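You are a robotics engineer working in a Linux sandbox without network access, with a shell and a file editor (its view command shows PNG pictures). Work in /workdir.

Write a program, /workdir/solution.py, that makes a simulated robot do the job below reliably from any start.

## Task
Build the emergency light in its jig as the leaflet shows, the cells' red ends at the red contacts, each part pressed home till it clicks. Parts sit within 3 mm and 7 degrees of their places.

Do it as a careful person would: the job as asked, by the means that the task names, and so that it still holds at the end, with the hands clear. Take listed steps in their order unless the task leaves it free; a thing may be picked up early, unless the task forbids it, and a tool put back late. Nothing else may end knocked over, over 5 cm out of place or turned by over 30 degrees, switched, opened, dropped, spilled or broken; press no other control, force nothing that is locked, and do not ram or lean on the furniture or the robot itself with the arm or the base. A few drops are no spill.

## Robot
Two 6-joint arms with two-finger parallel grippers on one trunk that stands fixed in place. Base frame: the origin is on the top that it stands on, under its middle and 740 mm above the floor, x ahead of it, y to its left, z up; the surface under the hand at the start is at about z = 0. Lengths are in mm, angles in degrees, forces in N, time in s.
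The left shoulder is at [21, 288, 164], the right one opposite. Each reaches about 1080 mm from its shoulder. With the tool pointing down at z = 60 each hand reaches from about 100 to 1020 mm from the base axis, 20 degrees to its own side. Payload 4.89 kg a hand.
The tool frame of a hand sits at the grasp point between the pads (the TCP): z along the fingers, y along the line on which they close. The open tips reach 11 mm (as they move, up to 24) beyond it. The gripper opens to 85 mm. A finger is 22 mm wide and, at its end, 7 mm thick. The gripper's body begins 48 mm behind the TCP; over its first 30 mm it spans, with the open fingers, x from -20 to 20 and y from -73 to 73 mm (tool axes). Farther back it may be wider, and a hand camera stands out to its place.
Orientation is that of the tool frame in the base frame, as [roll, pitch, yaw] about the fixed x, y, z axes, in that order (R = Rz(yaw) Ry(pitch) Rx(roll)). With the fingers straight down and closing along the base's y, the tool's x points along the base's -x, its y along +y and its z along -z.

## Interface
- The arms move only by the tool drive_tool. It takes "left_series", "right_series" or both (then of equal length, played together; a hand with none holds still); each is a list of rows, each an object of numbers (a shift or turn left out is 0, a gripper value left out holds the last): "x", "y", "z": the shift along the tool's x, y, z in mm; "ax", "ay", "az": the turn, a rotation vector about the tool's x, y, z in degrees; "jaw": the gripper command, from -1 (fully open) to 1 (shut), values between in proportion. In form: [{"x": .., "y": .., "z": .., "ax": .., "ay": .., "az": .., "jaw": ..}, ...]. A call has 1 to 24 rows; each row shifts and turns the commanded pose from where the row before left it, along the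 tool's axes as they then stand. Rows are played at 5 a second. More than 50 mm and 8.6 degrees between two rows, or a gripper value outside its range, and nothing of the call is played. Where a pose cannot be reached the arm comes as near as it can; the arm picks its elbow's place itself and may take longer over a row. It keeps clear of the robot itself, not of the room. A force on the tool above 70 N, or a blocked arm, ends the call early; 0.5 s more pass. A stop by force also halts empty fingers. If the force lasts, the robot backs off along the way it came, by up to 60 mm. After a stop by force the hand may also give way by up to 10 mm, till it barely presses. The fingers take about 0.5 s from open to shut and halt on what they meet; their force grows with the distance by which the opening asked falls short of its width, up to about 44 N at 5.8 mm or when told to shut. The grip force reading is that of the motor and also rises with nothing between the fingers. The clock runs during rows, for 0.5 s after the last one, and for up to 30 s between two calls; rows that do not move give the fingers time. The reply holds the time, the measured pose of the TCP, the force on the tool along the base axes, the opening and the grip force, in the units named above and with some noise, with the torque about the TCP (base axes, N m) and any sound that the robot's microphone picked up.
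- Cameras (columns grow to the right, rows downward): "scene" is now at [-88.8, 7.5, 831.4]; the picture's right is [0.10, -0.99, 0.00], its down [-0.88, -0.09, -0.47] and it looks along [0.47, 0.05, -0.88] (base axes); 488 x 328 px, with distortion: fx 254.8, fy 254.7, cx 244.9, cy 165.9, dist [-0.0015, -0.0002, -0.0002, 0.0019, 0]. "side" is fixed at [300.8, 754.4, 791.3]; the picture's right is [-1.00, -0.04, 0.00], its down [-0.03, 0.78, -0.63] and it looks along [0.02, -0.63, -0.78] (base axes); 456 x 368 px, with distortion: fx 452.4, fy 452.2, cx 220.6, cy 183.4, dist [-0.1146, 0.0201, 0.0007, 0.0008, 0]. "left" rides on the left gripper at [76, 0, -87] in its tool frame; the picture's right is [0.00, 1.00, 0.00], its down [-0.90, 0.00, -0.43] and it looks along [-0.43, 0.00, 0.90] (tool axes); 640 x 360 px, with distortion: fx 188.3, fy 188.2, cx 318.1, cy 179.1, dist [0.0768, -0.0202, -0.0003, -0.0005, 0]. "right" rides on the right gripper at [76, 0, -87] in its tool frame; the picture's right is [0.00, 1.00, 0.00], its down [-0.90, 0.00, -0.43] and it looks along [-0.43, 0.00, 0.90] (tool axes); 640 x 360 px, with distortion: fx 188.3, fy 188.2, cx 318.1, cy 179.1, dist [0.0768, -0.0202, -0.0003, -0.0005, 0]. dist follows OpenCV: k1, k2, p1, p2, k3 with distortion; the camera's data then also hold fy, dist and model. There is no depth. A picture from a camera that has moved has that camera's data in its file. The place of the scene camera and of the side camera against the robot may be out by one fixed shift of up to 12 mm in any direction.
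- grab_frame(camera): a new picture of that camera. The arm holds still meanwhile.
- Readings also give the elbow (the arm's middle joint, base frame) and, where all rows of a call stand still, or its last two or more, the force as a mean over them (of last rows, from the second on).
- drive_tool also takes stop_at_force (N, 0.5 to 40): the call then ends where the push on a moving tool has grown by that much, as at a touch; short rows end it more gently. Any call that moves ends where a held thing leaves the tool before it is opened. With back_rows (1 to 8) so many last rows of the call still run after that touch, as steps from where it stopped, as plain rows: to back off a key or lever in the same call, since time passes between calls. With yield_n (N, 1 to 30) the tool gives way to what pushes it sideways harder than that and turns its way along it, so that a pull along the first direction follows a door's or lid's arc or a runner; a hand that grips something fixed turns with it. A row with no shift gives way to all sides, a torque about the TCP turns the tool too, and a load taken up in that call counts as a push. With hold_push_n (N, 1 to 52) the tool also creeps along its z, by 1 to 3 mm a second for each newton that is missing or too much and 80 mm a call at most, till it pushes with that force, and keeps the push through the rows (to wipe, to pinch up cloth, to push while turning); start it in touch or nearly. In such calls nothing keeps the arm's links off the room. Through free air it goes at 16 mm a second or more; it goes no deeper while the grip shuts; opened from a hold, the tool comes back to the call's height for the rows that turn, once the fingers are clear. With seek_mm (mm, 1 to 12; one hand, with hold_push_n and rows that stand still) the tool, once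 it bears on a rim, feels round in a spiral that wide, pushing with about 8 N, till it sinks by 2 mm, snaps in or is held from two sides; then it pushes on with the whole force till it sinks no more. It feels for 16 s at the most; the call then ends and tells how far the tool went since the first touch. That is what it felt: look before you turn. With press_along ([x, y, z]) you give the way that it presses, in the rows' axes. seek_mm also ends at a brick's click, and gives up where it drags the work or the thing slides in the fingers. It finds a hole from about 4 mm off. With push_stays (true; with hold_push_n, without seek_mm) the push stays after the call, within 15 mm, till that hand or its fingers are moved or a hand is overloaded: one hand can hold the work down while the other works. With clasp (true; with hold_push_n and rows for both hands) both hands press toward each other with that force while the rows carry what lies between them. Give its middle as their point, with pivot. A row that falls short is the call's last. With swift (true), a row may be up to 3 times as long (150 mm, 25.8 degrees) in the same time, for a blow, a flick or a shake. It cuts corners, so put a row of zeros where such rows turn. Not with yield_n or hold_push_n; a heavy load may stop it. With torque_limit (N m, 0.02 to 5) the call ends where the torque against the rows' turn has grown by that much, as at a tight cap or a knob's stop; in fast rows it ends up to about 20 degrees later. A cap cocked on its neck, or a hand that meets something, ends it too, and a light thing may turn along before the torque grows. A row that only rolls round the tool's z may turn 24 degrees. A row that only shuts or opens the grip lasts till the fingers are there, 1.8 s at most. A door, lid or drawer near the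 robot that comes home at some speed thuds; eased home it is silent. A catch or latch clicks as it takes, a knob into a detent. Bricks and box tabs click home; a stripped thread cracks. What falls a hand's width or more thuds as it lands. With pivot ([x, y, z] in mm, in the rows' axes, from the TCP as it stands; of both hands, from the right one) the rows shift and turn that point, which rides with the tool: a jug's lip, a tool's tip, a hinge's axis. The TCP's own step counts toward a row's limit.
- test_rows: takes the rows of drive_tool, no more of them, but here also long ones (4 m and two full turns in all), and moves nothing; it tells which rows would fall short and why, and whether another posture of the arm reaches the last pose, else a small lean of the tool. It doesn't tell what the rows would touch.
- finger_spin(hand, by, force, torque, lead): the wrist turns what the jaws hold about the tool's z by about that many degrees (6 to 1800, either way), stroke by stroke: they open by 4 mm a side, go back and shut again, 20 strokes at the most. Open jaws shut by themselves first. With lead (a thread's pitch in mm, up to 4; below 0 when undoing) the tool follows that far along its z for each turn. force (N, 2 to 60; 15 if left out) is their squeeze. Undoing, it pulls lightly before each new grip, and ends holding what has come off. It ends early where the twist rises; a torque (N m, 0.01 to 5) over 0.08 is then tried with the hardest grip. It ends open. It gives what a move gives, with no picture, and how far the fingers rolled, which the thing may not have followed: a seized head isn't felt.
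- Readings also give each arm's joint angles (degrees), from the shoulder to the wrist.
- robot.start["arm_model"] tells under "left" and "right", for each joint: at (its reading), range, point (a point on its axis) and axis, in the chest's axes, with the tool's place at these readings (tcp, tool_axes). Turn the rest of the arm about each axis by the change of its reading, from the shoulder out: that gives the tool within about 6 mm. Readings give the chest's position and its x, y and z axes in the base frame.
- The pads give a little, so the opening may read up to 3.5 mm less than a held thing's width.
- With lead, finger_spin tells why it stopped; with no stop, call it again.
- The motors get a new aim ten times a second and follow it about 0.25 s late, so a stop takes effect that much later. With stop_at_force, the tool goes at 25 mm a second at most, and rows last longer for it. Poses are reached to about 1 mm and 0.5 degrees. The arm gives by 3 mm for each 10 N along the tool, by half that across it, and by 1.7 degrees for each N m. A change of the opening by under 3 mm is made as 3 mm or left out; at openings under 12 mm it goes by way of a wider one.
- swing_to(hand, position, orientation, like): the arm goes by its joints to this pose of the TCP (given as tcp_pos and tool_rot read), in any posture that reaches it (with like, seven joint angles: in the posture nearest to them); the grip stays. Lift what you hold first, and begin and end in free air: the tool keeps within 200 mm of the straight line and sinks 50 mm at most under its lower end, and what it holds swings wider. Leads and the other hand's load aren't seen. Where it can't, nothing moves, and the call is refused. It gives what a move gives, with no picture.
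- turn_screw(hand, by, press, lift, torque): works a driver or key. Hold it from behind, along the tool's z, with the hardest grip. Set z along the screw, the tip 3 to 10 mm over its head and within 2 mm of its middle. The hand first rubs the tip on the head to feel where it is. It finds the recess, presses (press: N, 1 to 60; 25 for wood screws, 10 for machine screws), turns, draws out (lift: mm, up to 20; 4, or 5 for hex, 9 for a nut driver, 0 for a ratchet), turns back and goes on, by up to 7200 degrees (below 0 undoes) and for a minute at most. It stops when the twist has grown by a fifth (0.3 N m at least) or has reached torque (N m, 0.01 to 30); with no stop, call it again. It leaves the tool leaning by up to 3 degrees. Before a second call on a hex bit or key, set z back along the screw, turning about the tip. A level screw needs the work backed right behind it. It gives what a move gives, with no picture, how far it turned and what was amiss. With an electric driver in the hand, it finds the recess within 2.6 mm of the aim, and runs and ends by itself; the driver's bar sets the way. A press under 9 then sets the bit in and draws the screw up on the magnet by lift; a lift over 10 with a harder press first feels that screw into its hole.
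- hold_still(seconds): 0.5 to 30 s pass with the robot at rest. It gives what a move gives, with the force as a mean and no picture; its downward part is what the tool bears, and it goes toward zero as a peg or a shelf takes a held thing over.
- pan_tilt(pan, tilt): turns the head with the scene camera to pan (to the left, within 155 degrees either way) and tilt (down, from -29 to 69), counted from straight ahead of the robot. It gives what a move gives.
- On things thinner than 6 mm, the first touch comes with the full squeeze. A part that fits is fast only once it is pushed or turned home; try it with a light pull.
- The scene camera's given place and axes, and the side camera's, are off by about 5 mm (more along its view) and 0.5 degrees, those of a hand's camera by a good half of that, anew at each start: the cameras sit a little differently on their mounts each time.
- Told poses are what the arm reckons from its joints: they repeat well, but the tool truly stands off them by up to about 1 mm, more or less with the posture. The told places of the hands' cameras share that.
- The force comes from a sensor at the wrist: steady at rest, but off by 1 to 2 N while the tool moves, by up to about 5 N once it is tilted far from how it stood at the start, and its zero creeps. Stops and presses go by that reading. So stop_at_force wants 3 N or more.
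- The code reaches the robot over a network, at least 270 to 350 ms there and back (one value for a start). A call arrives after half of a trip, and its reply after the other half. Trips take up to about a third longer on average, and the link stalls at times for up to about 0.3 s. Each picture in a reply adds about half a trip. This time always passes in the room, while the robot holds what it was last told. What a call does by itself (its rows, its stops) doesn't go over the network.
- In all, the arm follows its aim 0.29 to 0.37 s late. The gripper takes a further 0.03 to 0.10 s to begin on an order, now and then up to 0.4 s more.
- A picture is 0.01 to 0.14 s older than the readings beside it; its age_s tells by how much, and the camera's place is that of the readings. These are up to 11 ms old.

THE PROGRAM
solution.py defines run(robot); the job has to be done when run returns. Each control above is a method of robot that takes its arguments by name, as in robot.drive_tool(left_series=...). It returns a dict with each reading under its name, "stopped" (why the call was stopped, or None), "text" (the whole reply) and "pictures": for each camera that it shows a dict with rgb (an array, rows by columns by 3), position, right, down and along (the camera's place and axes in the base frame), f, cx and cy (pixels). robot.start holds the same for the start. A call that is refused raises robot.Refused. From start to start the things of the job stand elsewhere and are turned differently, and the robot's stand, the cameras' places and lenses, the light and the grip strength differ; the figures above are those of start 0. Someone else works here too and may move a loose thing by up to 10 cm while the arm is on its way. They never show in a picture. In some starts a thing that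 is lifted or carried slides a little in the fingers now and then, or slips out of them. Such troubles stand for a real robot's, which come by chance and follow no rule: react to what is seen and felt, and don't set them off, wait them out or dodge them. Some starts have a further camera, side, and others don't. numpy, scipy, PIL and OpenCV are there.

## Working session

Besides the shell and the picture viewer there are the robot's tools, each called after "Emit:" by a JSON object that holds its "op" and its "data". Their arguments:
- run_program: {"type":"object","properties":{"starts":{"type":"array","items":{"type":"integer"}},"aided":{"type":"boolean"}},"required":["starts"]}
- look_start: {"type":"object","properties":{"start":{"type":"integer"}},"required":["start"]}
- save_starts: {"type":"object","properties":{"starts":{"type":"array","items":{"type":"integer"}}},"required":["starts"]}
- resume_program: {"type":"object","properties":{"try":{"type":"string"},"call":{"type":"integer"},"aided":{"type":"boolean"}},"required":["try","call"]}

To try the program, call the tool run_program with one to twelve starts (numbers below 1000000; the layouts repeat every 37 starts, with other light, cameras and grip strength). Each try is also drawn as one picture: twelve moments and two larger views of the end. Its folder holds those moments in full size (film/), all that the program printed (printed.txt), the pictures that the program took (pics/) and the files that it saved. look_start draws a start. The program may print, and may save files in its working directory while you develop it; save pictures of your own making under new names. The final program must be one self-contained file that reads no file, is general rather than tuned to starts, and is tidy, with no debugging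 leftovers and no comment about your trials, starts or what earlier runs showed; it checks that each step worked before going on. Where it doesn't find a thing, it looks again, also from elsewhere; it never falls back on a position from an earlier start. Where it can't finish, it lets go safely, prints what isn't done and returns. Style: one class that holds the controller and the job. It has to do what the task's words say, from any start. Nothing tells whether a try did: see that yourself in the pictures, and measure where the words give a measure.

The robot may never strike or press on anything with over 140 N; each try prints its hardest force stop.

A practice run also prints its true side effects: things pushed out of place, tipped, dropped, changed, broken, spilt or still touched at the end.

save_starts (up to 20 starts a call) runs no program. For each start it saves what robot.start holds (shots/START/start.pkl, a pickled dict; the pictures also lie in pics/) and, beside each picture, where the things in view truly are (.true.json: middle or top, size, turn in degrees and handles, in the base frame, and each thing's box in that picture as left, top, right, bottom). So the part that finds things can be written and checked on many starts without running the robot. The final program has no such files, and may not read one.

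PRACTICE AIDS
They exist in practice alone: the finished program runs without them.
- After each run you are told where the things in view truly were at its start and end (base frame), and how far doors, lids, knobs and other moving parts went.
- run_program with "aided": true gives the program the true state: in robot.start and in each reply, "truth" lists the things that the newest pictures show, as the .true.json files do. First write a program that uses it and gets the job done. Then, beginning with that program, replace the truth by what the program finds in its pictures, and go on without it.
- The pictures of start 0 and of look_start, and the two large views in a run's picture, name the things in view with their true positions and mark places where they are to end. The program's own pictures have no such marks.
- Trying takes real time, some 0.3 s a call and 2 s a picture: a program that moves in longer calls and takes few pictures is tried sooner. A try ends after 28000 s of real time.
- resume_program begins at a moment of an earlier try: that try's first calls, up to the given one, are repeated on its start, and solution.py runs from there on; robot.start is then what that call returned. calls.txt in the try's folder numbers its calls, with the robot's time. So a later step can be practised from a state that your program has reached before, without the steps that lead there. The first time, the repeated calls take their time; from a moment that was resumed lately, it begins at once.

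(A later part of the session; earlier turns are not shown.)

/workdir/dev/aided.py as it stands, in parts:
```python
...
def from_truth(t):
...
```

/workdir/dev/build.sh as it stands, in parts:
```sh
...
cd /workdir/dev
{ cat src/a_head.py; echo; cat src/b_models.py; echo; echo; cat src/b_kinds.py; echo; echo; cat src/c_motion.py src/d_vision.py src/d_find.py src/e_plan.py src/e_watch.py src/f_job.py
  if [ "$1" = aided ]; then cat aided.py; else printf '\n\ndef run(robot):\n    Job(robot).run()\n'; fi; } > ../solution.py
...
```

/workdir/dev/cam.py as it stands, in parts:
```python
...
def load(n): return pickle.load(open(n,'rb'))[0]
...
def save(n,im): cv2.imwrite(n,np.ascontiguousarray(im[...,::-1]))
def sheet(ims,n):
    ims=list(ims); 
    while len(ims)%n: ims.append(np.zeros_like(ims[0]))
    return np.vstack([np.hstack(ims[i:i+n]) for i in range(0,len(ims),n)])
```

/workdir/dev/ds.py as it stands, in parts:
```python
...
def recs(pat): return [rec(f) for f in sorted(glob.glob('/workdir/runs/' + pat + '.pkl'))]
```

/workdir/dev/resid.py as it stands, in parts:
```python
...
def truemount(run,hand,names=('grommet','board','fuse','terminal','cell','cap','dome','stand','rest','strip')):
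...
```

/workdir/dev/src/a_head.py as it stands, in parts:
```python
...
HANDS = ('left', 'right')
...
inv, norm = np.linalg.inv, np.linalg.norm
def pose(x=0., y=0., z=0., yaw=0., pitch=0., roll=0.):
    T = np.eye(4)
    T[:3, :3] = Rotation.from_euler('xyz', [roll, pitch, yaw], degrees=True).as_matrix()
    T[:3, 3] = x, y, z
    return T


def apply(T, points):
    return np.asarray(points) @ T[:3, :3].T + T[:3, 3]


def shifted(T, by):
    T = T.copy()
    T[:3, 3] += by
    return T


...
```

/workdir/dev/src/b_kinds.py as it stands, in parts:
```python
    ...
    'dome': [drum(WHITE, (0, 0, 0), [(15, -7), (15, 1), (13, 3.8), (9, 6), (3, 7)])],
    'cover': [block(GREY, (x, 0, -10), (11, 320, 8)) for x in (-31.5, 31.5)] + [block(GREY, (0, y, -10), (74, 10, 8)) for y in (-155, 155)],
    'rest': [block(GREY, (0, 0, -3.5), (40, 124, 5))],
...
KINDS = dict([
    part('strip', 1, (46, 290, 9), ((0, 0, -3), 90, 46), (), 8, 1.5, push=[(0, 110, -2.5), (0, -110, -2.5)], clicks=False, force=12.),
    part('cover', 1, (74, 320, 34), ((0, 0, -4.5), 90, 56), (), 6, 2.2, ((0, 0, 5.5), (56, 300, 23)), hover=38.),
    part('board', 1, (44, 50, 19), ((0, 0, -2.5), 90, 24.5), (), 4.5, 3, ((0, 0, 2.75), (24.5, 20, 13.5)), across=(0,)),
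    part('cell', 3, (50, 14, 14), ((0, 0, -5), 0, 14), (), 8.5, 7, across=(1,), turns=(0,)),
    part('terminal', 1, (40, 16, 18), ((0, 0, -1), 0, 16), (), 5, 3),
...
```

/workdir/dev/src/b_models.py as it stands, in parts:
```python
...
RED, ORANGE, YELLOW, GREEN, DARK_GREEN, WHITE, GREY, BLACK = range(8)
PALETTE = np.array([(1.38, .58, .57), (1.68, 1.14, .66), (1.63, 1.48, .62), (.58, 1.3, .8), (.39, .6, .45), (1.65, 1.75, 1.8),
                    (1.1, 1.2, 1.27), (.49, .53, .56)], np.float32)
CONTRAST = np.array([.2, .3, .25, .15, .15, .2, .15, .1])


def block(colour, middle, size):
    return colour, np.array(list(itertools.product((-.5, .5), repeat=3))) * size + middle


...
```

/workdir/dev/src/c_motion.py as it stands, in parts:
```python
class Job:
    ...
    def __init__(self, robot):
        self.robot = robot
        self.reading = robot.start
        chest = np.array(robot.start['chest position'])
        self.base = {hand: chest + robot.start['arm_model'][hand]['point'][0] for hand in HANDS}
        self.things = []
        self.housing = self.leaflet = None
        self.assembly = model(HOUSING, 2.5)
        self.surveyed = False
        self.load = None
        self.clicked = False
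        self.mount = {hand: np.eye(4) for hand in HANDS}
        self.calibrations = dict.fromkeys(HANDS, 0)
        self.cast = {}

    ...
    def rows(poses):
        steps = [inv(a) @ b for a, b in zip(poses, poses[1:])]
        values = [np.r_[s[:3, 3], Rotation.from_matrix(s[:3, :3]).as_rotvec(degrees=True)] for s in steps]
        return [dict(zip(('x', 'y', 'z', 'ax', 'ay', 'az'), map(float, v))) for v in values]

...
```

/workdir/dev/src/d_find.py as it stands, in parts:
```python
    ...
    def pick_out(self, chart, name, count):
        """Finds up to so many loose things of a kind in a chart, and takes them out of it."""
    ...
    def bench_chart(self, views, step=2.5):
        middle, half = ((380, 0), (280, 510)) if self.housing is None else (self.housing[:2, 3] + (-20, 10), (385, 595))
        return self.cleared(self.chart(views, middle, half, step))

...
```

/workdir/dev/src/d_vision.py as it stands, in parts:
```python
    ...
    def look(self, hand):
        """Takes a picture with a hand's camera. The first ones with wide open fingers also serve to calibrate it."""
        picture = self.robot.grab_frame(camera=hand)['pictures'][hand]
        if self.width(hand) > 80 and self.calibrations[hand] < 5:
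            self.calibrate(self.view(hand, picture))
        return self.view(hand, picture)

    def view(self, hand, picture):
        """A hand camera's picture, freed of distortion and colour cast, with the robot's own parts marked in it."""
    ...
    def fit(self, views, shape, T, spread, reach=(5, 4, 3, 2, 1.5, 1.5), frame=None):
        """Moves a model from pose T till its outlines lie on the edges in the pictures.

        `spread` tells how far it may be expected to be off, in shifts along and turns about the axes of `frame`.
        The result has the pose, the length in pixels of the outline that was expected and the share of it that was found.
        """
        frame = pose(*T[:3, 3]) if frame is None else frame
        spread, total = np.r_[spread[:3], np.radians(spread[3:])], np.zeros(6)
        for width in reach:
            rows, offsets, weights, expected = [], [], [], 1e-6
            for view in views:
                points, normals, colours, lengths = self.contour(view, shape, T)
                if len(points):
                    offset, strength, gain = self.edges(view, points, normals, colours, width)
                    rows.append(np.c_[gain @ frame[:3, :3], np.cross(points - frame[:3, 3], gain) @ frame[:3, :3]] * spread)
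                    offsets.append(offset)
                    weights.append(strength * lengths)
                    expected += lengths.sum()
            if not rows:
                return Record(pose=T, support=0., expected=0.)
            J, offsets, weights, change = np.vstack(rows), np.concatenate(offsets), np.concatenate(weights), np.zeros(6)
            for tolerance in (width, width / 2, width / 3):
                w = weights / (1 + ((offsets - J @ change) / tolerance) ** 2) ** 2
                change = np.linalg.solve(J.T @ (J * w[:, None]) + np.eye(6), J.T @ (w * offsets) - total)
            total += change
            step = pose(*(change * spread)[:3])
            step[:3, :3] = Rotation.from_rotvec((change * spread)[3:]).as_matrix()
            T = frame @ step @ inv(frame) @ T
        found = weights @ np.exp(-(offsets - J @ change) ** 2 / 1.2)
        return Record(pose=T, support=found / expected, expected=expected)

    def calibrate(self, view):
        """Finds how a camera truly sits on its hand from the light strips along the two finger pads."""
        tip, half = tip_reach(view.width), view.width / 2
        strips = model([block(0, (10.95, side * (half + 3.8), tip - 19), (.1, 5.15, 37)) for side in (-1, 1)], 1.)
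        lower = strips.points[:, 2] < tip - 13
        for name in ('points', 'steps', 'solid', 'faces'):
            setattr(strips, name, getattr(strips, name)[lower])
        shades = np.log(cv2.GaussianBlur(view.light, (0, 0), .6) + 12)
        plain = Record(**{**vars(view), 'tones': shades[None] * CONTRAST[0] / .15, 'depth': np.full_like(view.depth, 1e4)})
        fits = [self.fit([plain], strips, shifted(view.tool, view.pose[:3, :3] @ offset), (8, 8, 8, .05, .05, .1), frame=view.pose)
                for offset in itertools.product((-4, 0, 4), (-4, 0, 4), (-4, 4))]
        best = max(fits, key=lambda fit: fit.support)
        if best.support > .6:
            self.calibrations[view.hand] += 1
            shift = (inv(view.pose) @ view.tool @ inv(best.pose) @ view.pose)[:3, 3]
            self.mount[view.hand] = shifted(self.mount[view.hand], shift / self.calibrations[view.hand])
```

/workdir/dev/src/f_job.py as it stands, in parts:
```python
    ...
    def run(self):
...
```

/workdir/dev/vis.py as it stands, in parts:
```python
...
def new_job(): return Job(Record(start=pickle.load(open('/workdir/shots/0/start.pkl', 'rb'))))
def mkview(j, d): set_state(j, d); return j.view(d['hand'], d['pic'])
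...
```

View /workdir/pics/a.png

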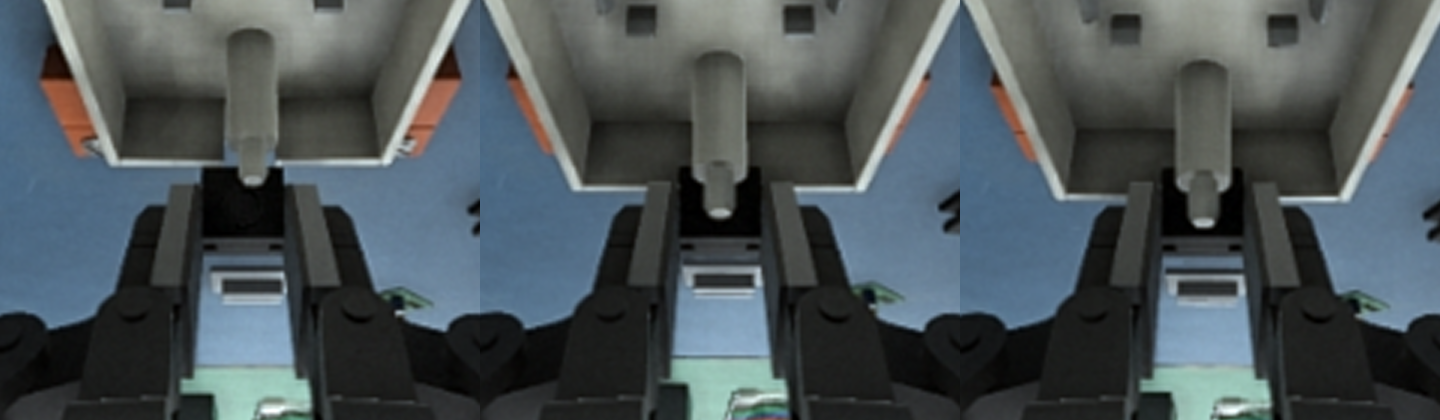

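```bash
cd /workdir/dev; export OMP_NUM_THREADS=1
python3 - <<'E'
s=open('src/d_vision.py').read()
s=s.replace("spread, total = np.r_[spread[:3], np.radians(spread[3:])], np.zeros(6)","spread, total = np.r_[spread[:3], np.radians(spread[3:])], np.zeros(6 + len(PALETTE))")
s=s.replace("""                    rows.append(np.c_[gain @ frame[:3, :3], np.cross(points - frame[:3, 3], gain) @ frame[:3, :3]] * spread)
""","""                    motion = np.c_[gain @ frame[:3, :3], np.cross(points - frame[:3, 3], gain) @ frame[:3, :3]] * spread
                    rows.append(np.c_[motion, BLOOM * np.eye(len(PALETTE))[colours]])
""")
s=s.replace("np.concatenate(weights), np.zeros(6)","np.concatenate(weights), 0 * total")
s=s.replace("+ np.eye(6), J.T","+ np.eye(len(total)), J.T")
s=s.replace("""            total += change
            step = pose(*(change * spread)[:3])
            step[:3, :3] = Rotation.from_rotvec((change * spread)[3:]).as_matrix()
            T = frame @ step @ inv(frame) @ T
""","""            total[:6] += change[:6]
            T = frame @ screw(change[:6] * spread) @ inv(frame) @ T
""")
s=s.replace("(10.95, side * (half + 3.8), tip - 19)","(11.3, side * (half + 3.8), tip - 18.4)")
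s=s.replace("(8, 8, 8, .05, .05, .1)","(8, 8, 8, .01, .01, .2)")
old=s[s.index("            shift = (inv(view.pose)"):]
s=s.replace(old,'''            self.adjust(view, view.tool @ inv(best.pose), 1 / self.calibrations[view.hand])

    def adjust(self, view, motion, share=1.):
        """Corrects a camera's mount by a share of the motion that would bring what it saw to where it truly is."""
        T = inv(view.pose) @ motion @ view.pose
        self.mount[view.hand] = self.mount[view.hand] @ screw(share * np.r_[T[:3, 3], Rotation.from_matrix(T[:3, :3]).as_rotvec()])

    def align(self, view):
        """Turns a camera's mount about the fingertips, so that it sees the housing from afar where it is."""
        frame = shifted(view.pose, apply(view.tool, (11, 0, 10)) - view.pose[:3, 3])
        fit = self.fit([view], self.assembly, self.housing, (.01, .01, .01, .4, .4, .01), frame=frame)
        if fit.support > .5:
            self.adjust(view, self.housing @ inv(fit.pose))

''')
open('src/d_vision.py','w').write(s)
s=open('src/a_head.py').read()
s=s.replace('''def apply(T''','''def screw(motion):
    """The pose for a shift followed by a rotation vector in radians."""
    T = pose(*motion[:3])
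    T[:3, :3] = Rotation.from_rotvec(motion[3:]).as_matrix()
    return T


def apply(T''')
open('src/a_head.py','w').write(s)
s=open('src/b_models.py').read()
s=s.replace("CONTRAST = np.array([.2, .3, .25, .15, .15, .2, .15, .1])\n","CONTRAST = np.array([.2, .3, .25, .15, .15, .2, .15, .1])\nBLOOM = .4\n")
open('src/b_models.py','w').write(s)
s=open('src/b_kinds.py').read()
s=s.replace("[block(GREY, (x, 0, -10), (11, 320, 8)) for x in (-31.5, 31.5)] + [block(GREY, (0, y, -10), (74, 10, 8)) for y in (-155, 155)]","[block(GREY, (x, 0, -12), (12, 320, 2)) for x in (-31, 31)] + [block(GREY, (0, y, -12), (74, 11, 2)) for y in (-154.5, 154.5)]")
open('src/b_kinds.py','w').write(s)
E
cat > /tmp/x.py <<'E'
exec(open('resid.py').read())
for s in range(4):
    ds=recs(f'019_start{s}/v00[12]*'); j=new_job(); H=rec(sorted(glob.glob(f'/workdir/runs/019_start{s}/v003*'))[0])['housing']; H=pose(*np.round(H[:2,3]/10)*10)
    for d in ds:
        h=d['hand']; j.calibrate(mkview(j,d)); j.housing=H; a=np.degrees(Rotation.from_matrix(j.mount[h][:3,:3]).as_rotvec()); j.align(mkview(j,d))
        print(s,h[0],'believed-true rot',-np.degrees(Rotation.from_matrix(j.mount[h][:3,:3]).as_rotvec()),j.mount[h][:3,3])
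    np.save(f'/tmp/m{s}.npy',np.array([j.mount[h] for h in HANDS]))
old=replay
def replay(d,j=None):
    d['mount']=M; return old(d,j)
for s in range(4):
    M=dict(zip(HANDS,np.load(f'/tmp/m{s}.npy')))
    for h in HANDS: truemount(f'019_start{s}',h)
E
python3 - < /tmp/x.py
```

```text
0 l believed-true rot [ 0.14 -0.05  0.02] [-1.51 -2.13  3.23]
0 r believed-true rot [ 0.1  -0.09 -0.07] [ 0.76 -3.54  4.64]
1 l believed-true rot [ 0.01  0.01 -0.  ] [-1.67  2.4  -2.18]
1 r believed-true rot [-0.21 -0.33 -0.12] [ 3.55 -1.25 -2.11]
2 l believed-true rot [ 0.17 -0.28 -0.04] [ 4.11 -0.31 -2.  ]
2 r believed-true rot [ 0.52 -0.01 -0.15] [-0.36 -2.41 -1.64]
3 l believed-true rot [-0.3   0.09  0.11] [-4.09  1.82  5.34]
3 r believed-true rot [-0.24 -0.21  0.04] [ 2.86 -1.49  4.15]
019_start0 l 84 shift [-0.1   0.18  0.18] rot [0.25 0.16 0.03] arm [-0.05 -0.18  0.83] rms 0.91 -> 0.49 mount [-1.51 -2.13  3.23]
019_start0 r 44 shift [ 0.16  0.2  -0.02] rot [-0.09  0.01 -0.08] arm [ 0.3  -0.17  0.62] rms 0.66 -> 0.39 mount [ 0.76 -3.54  4.64]
019_start1 l 71 shift [-0.3   1.38 -1.71] rot [0.16 0.4  0.09] arm [-0.43 -0.26  0.42] rms 1.80 -> 0.59 mount [-1.67  2.4  -2.18]
019_start1 r 76 shift [ 0.45 -0.02 -0.49] rot [-0.11 -0.19  0.04] arm [-0.31 -0.29  0.93] rms 0.82 -> 0.40 mount [ 3.55 -1.25 -2.11]
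019_start2 l 81 shift [-0.02  0.18 -0.46] rot [-0.21 -0.02  0.06] arm [-0.19  0.02  0.03] rms 0.59 -> 0.44 mount [ 4.11 -0.31 -2.  ]
019_start2 r 67 shift [ 0.33  0.14 -0.2 ] rot [-0.32  0.03 -0.2 ] arm [-0.45  0.09  1.05] rms 1.02 -> 0.54 mount [-0.36 -2.41 -1.64]
019_start3 l 52 shift [-0.66  0.22 -0.24] rot [ 0.11  0.36 -0.1 ] arm [0.2  0.31 1.  ] rms 1.32 -> 0.45 mount [-4.09  1.82  5.34]
019_start3 r 51 shift [-0.45  0.01 -0.38] rot [-0.07 -0.06  0.  ] arm [0.29 0.06 0.45] rms 0.85 -> 0.51 mount [ 2.86 -1.49  4.15]
```

```bash
cd /workdir/dev; export OMP_NUM_THREADS=1
python3 - <<'E'
s=open('src/d_vision.py').read()
old=s[s.index("        if best.support > .6:"):]
s=s.replace(old,'''        if best.support > .6:
            T = self.mount[view.hand] @ inv(view.pose) @ view.tool @ inv(best.pose) @ view.pose
            self.calibrations[view.hand].append(np.r_[T[:3, 3], Rotation.from_matrix(T[:3, :3]).as_rotvec()])
            self.mount[view.hand] = screw(np.median(self.calibrations[view.hand], axis=0))

''')
s=s.replace("self.calibrations[hand] < 5","len(self.calibrations[hand]) < 15")
open('src/d_vision.py','w').write(s)
s=open('src/c_motion.py').read()
s=s.replace("dict.fromkeys(HANDS, 0)","{hand: [] for hand in HANDS}")
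open('src/c_motion.py','w').write(s)
E
cat >> resid.py <<'E'
def first_survey(run):
    fs=sorted(glob.glob(f'/workdir/runs/{run}/v*.pkl')); ds=[]
    for f in fs:
        if 'inspect' in f or len(ds)>=6: break
        ds.append(rec(f))
    j=new_job(); views=[]
    for d in ds:
        d['mount']=ds[-1]['mount']; d['cast']=ds[-1]['cast']; j,v=replay(d,j); views.append(v)
    truth={}
    for d in ds:
        for t in d['truth']: truth[t['name']+str(t['centre'])]=from_truth(t)
    return j,views,list(truth.values())
def stock_report(run):
    j,views,truth=first_survey(run); ch=j.bench_chart(views); out=[]
    for name,k in KINDS.items():
        old=j.finds; got=[]
        j.finds=lambda *a:(got.extend(old(*a)),list(got))[1]
        fits=j.pick_out(ch,name,k.count); j.finds=old
        c=[P for n,P in truth if n==name]
        dist=lambda f:min([norm(P[:2,3]-f.pose[:2,3]) for P in c]+[999])
        false=[f for f in got if dist(f)>25 and c]
        out.append(name[:5]+' '+','.join(f'{f.score:.2f}/{f.support:.2f}'.replace('0.','.')+('!' if dist(f)>4 and c else '') for f in fits)+(' MISSING' if len(fits)<k.count else '')+(f' (x{max(f.score+f.support for f in false):.2f})' if false else ''))
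    print(run[4:],' '.join(out)); return j,ch
E
cat > /tmp/x.py <<'E'
exec(open('resid.py').read())
ims=[]
for s in range(4):
    j,ch=stock_report(f'019_start{s}')
    j,views,truth=first_survey(f'019_start{s}'); ch=j.bench_chart(views); P=[P for n,P in truth if n=='board'][0]
    i,k=((P[:2,3]-ch.places[0,0,:2])/ch.step).astype(int)
    ims+=[cv2.resize(np.uint8(np.dstack([ch.likeness[i-20:i+20,k-20:k+20,c]]*3)*255),None,fx=4,fy=4,interpolation=0) for c in (YELLOW,GREEN,DARK_GREEN,BLACK)]
cam.save('../pics/a.png', cam.sheet(ims,8))
E
python3 - < /tmp/x.py
```

```text
start0 strip .73/.95 (x0.97) cover .56/.88 (x0.80) board .19/.70 cell .60/.71,.55/.56!,.56/.54! termi .38/.81 fuse .47/.84 dome .74/.85,.74/.81 rest .41/.76 stand .48/.67 gromm .50/.86,.41/.94 cap .44/.97
start1 strip .74/.67! (x0.83) cover .49/.76! (x0.77) board .30/.71 cell .58/.71!,.66/.61!,.48/.46! termi .57/.95 fuse .55/.97 dome .71/.88,.75/.65! rest .62/.55! stand .49/.69 gromm .50/.87,.53/.80 cap .59/.77
start2 strip .73/.96 (x1.02) cover .51/.79 (x0.78) board .25/.80 cell .54/.75,.56/.70,.52/.58 termi .45/.90 fuse .40/.72 dome .72/.99,.83/.73 rest .77/.62 (x0.97) stand .39/.86 gromm .49/.95,.52/.91 cap .61/.86
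start3 strip .75/.98 (x1.18) cover .54/.84 (x0.79) board  MISSING cell .70/.76,.61/.74,.60/.67! termi .45/.71 fuse .52/.83 dome .74/.78,.71/.72 rest .77/.64 stand .47/.74! gromm .48/.87,.55/.75! cap .47/.97
```

View /workdir/pics/a.png

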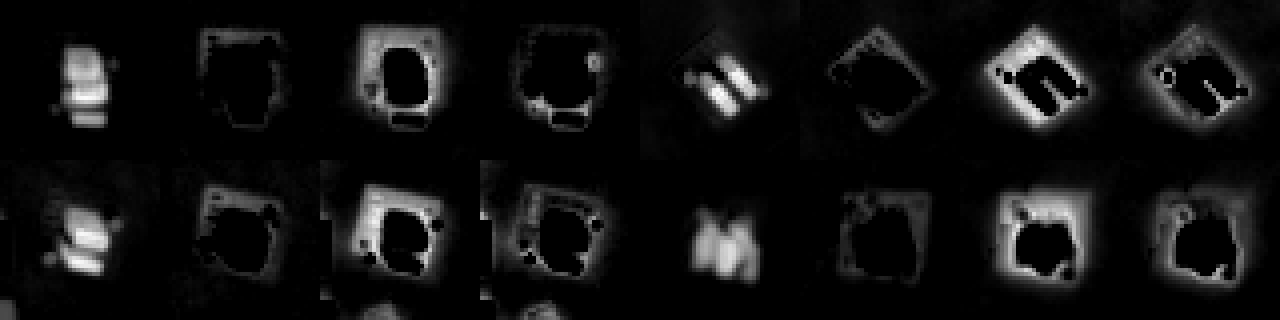

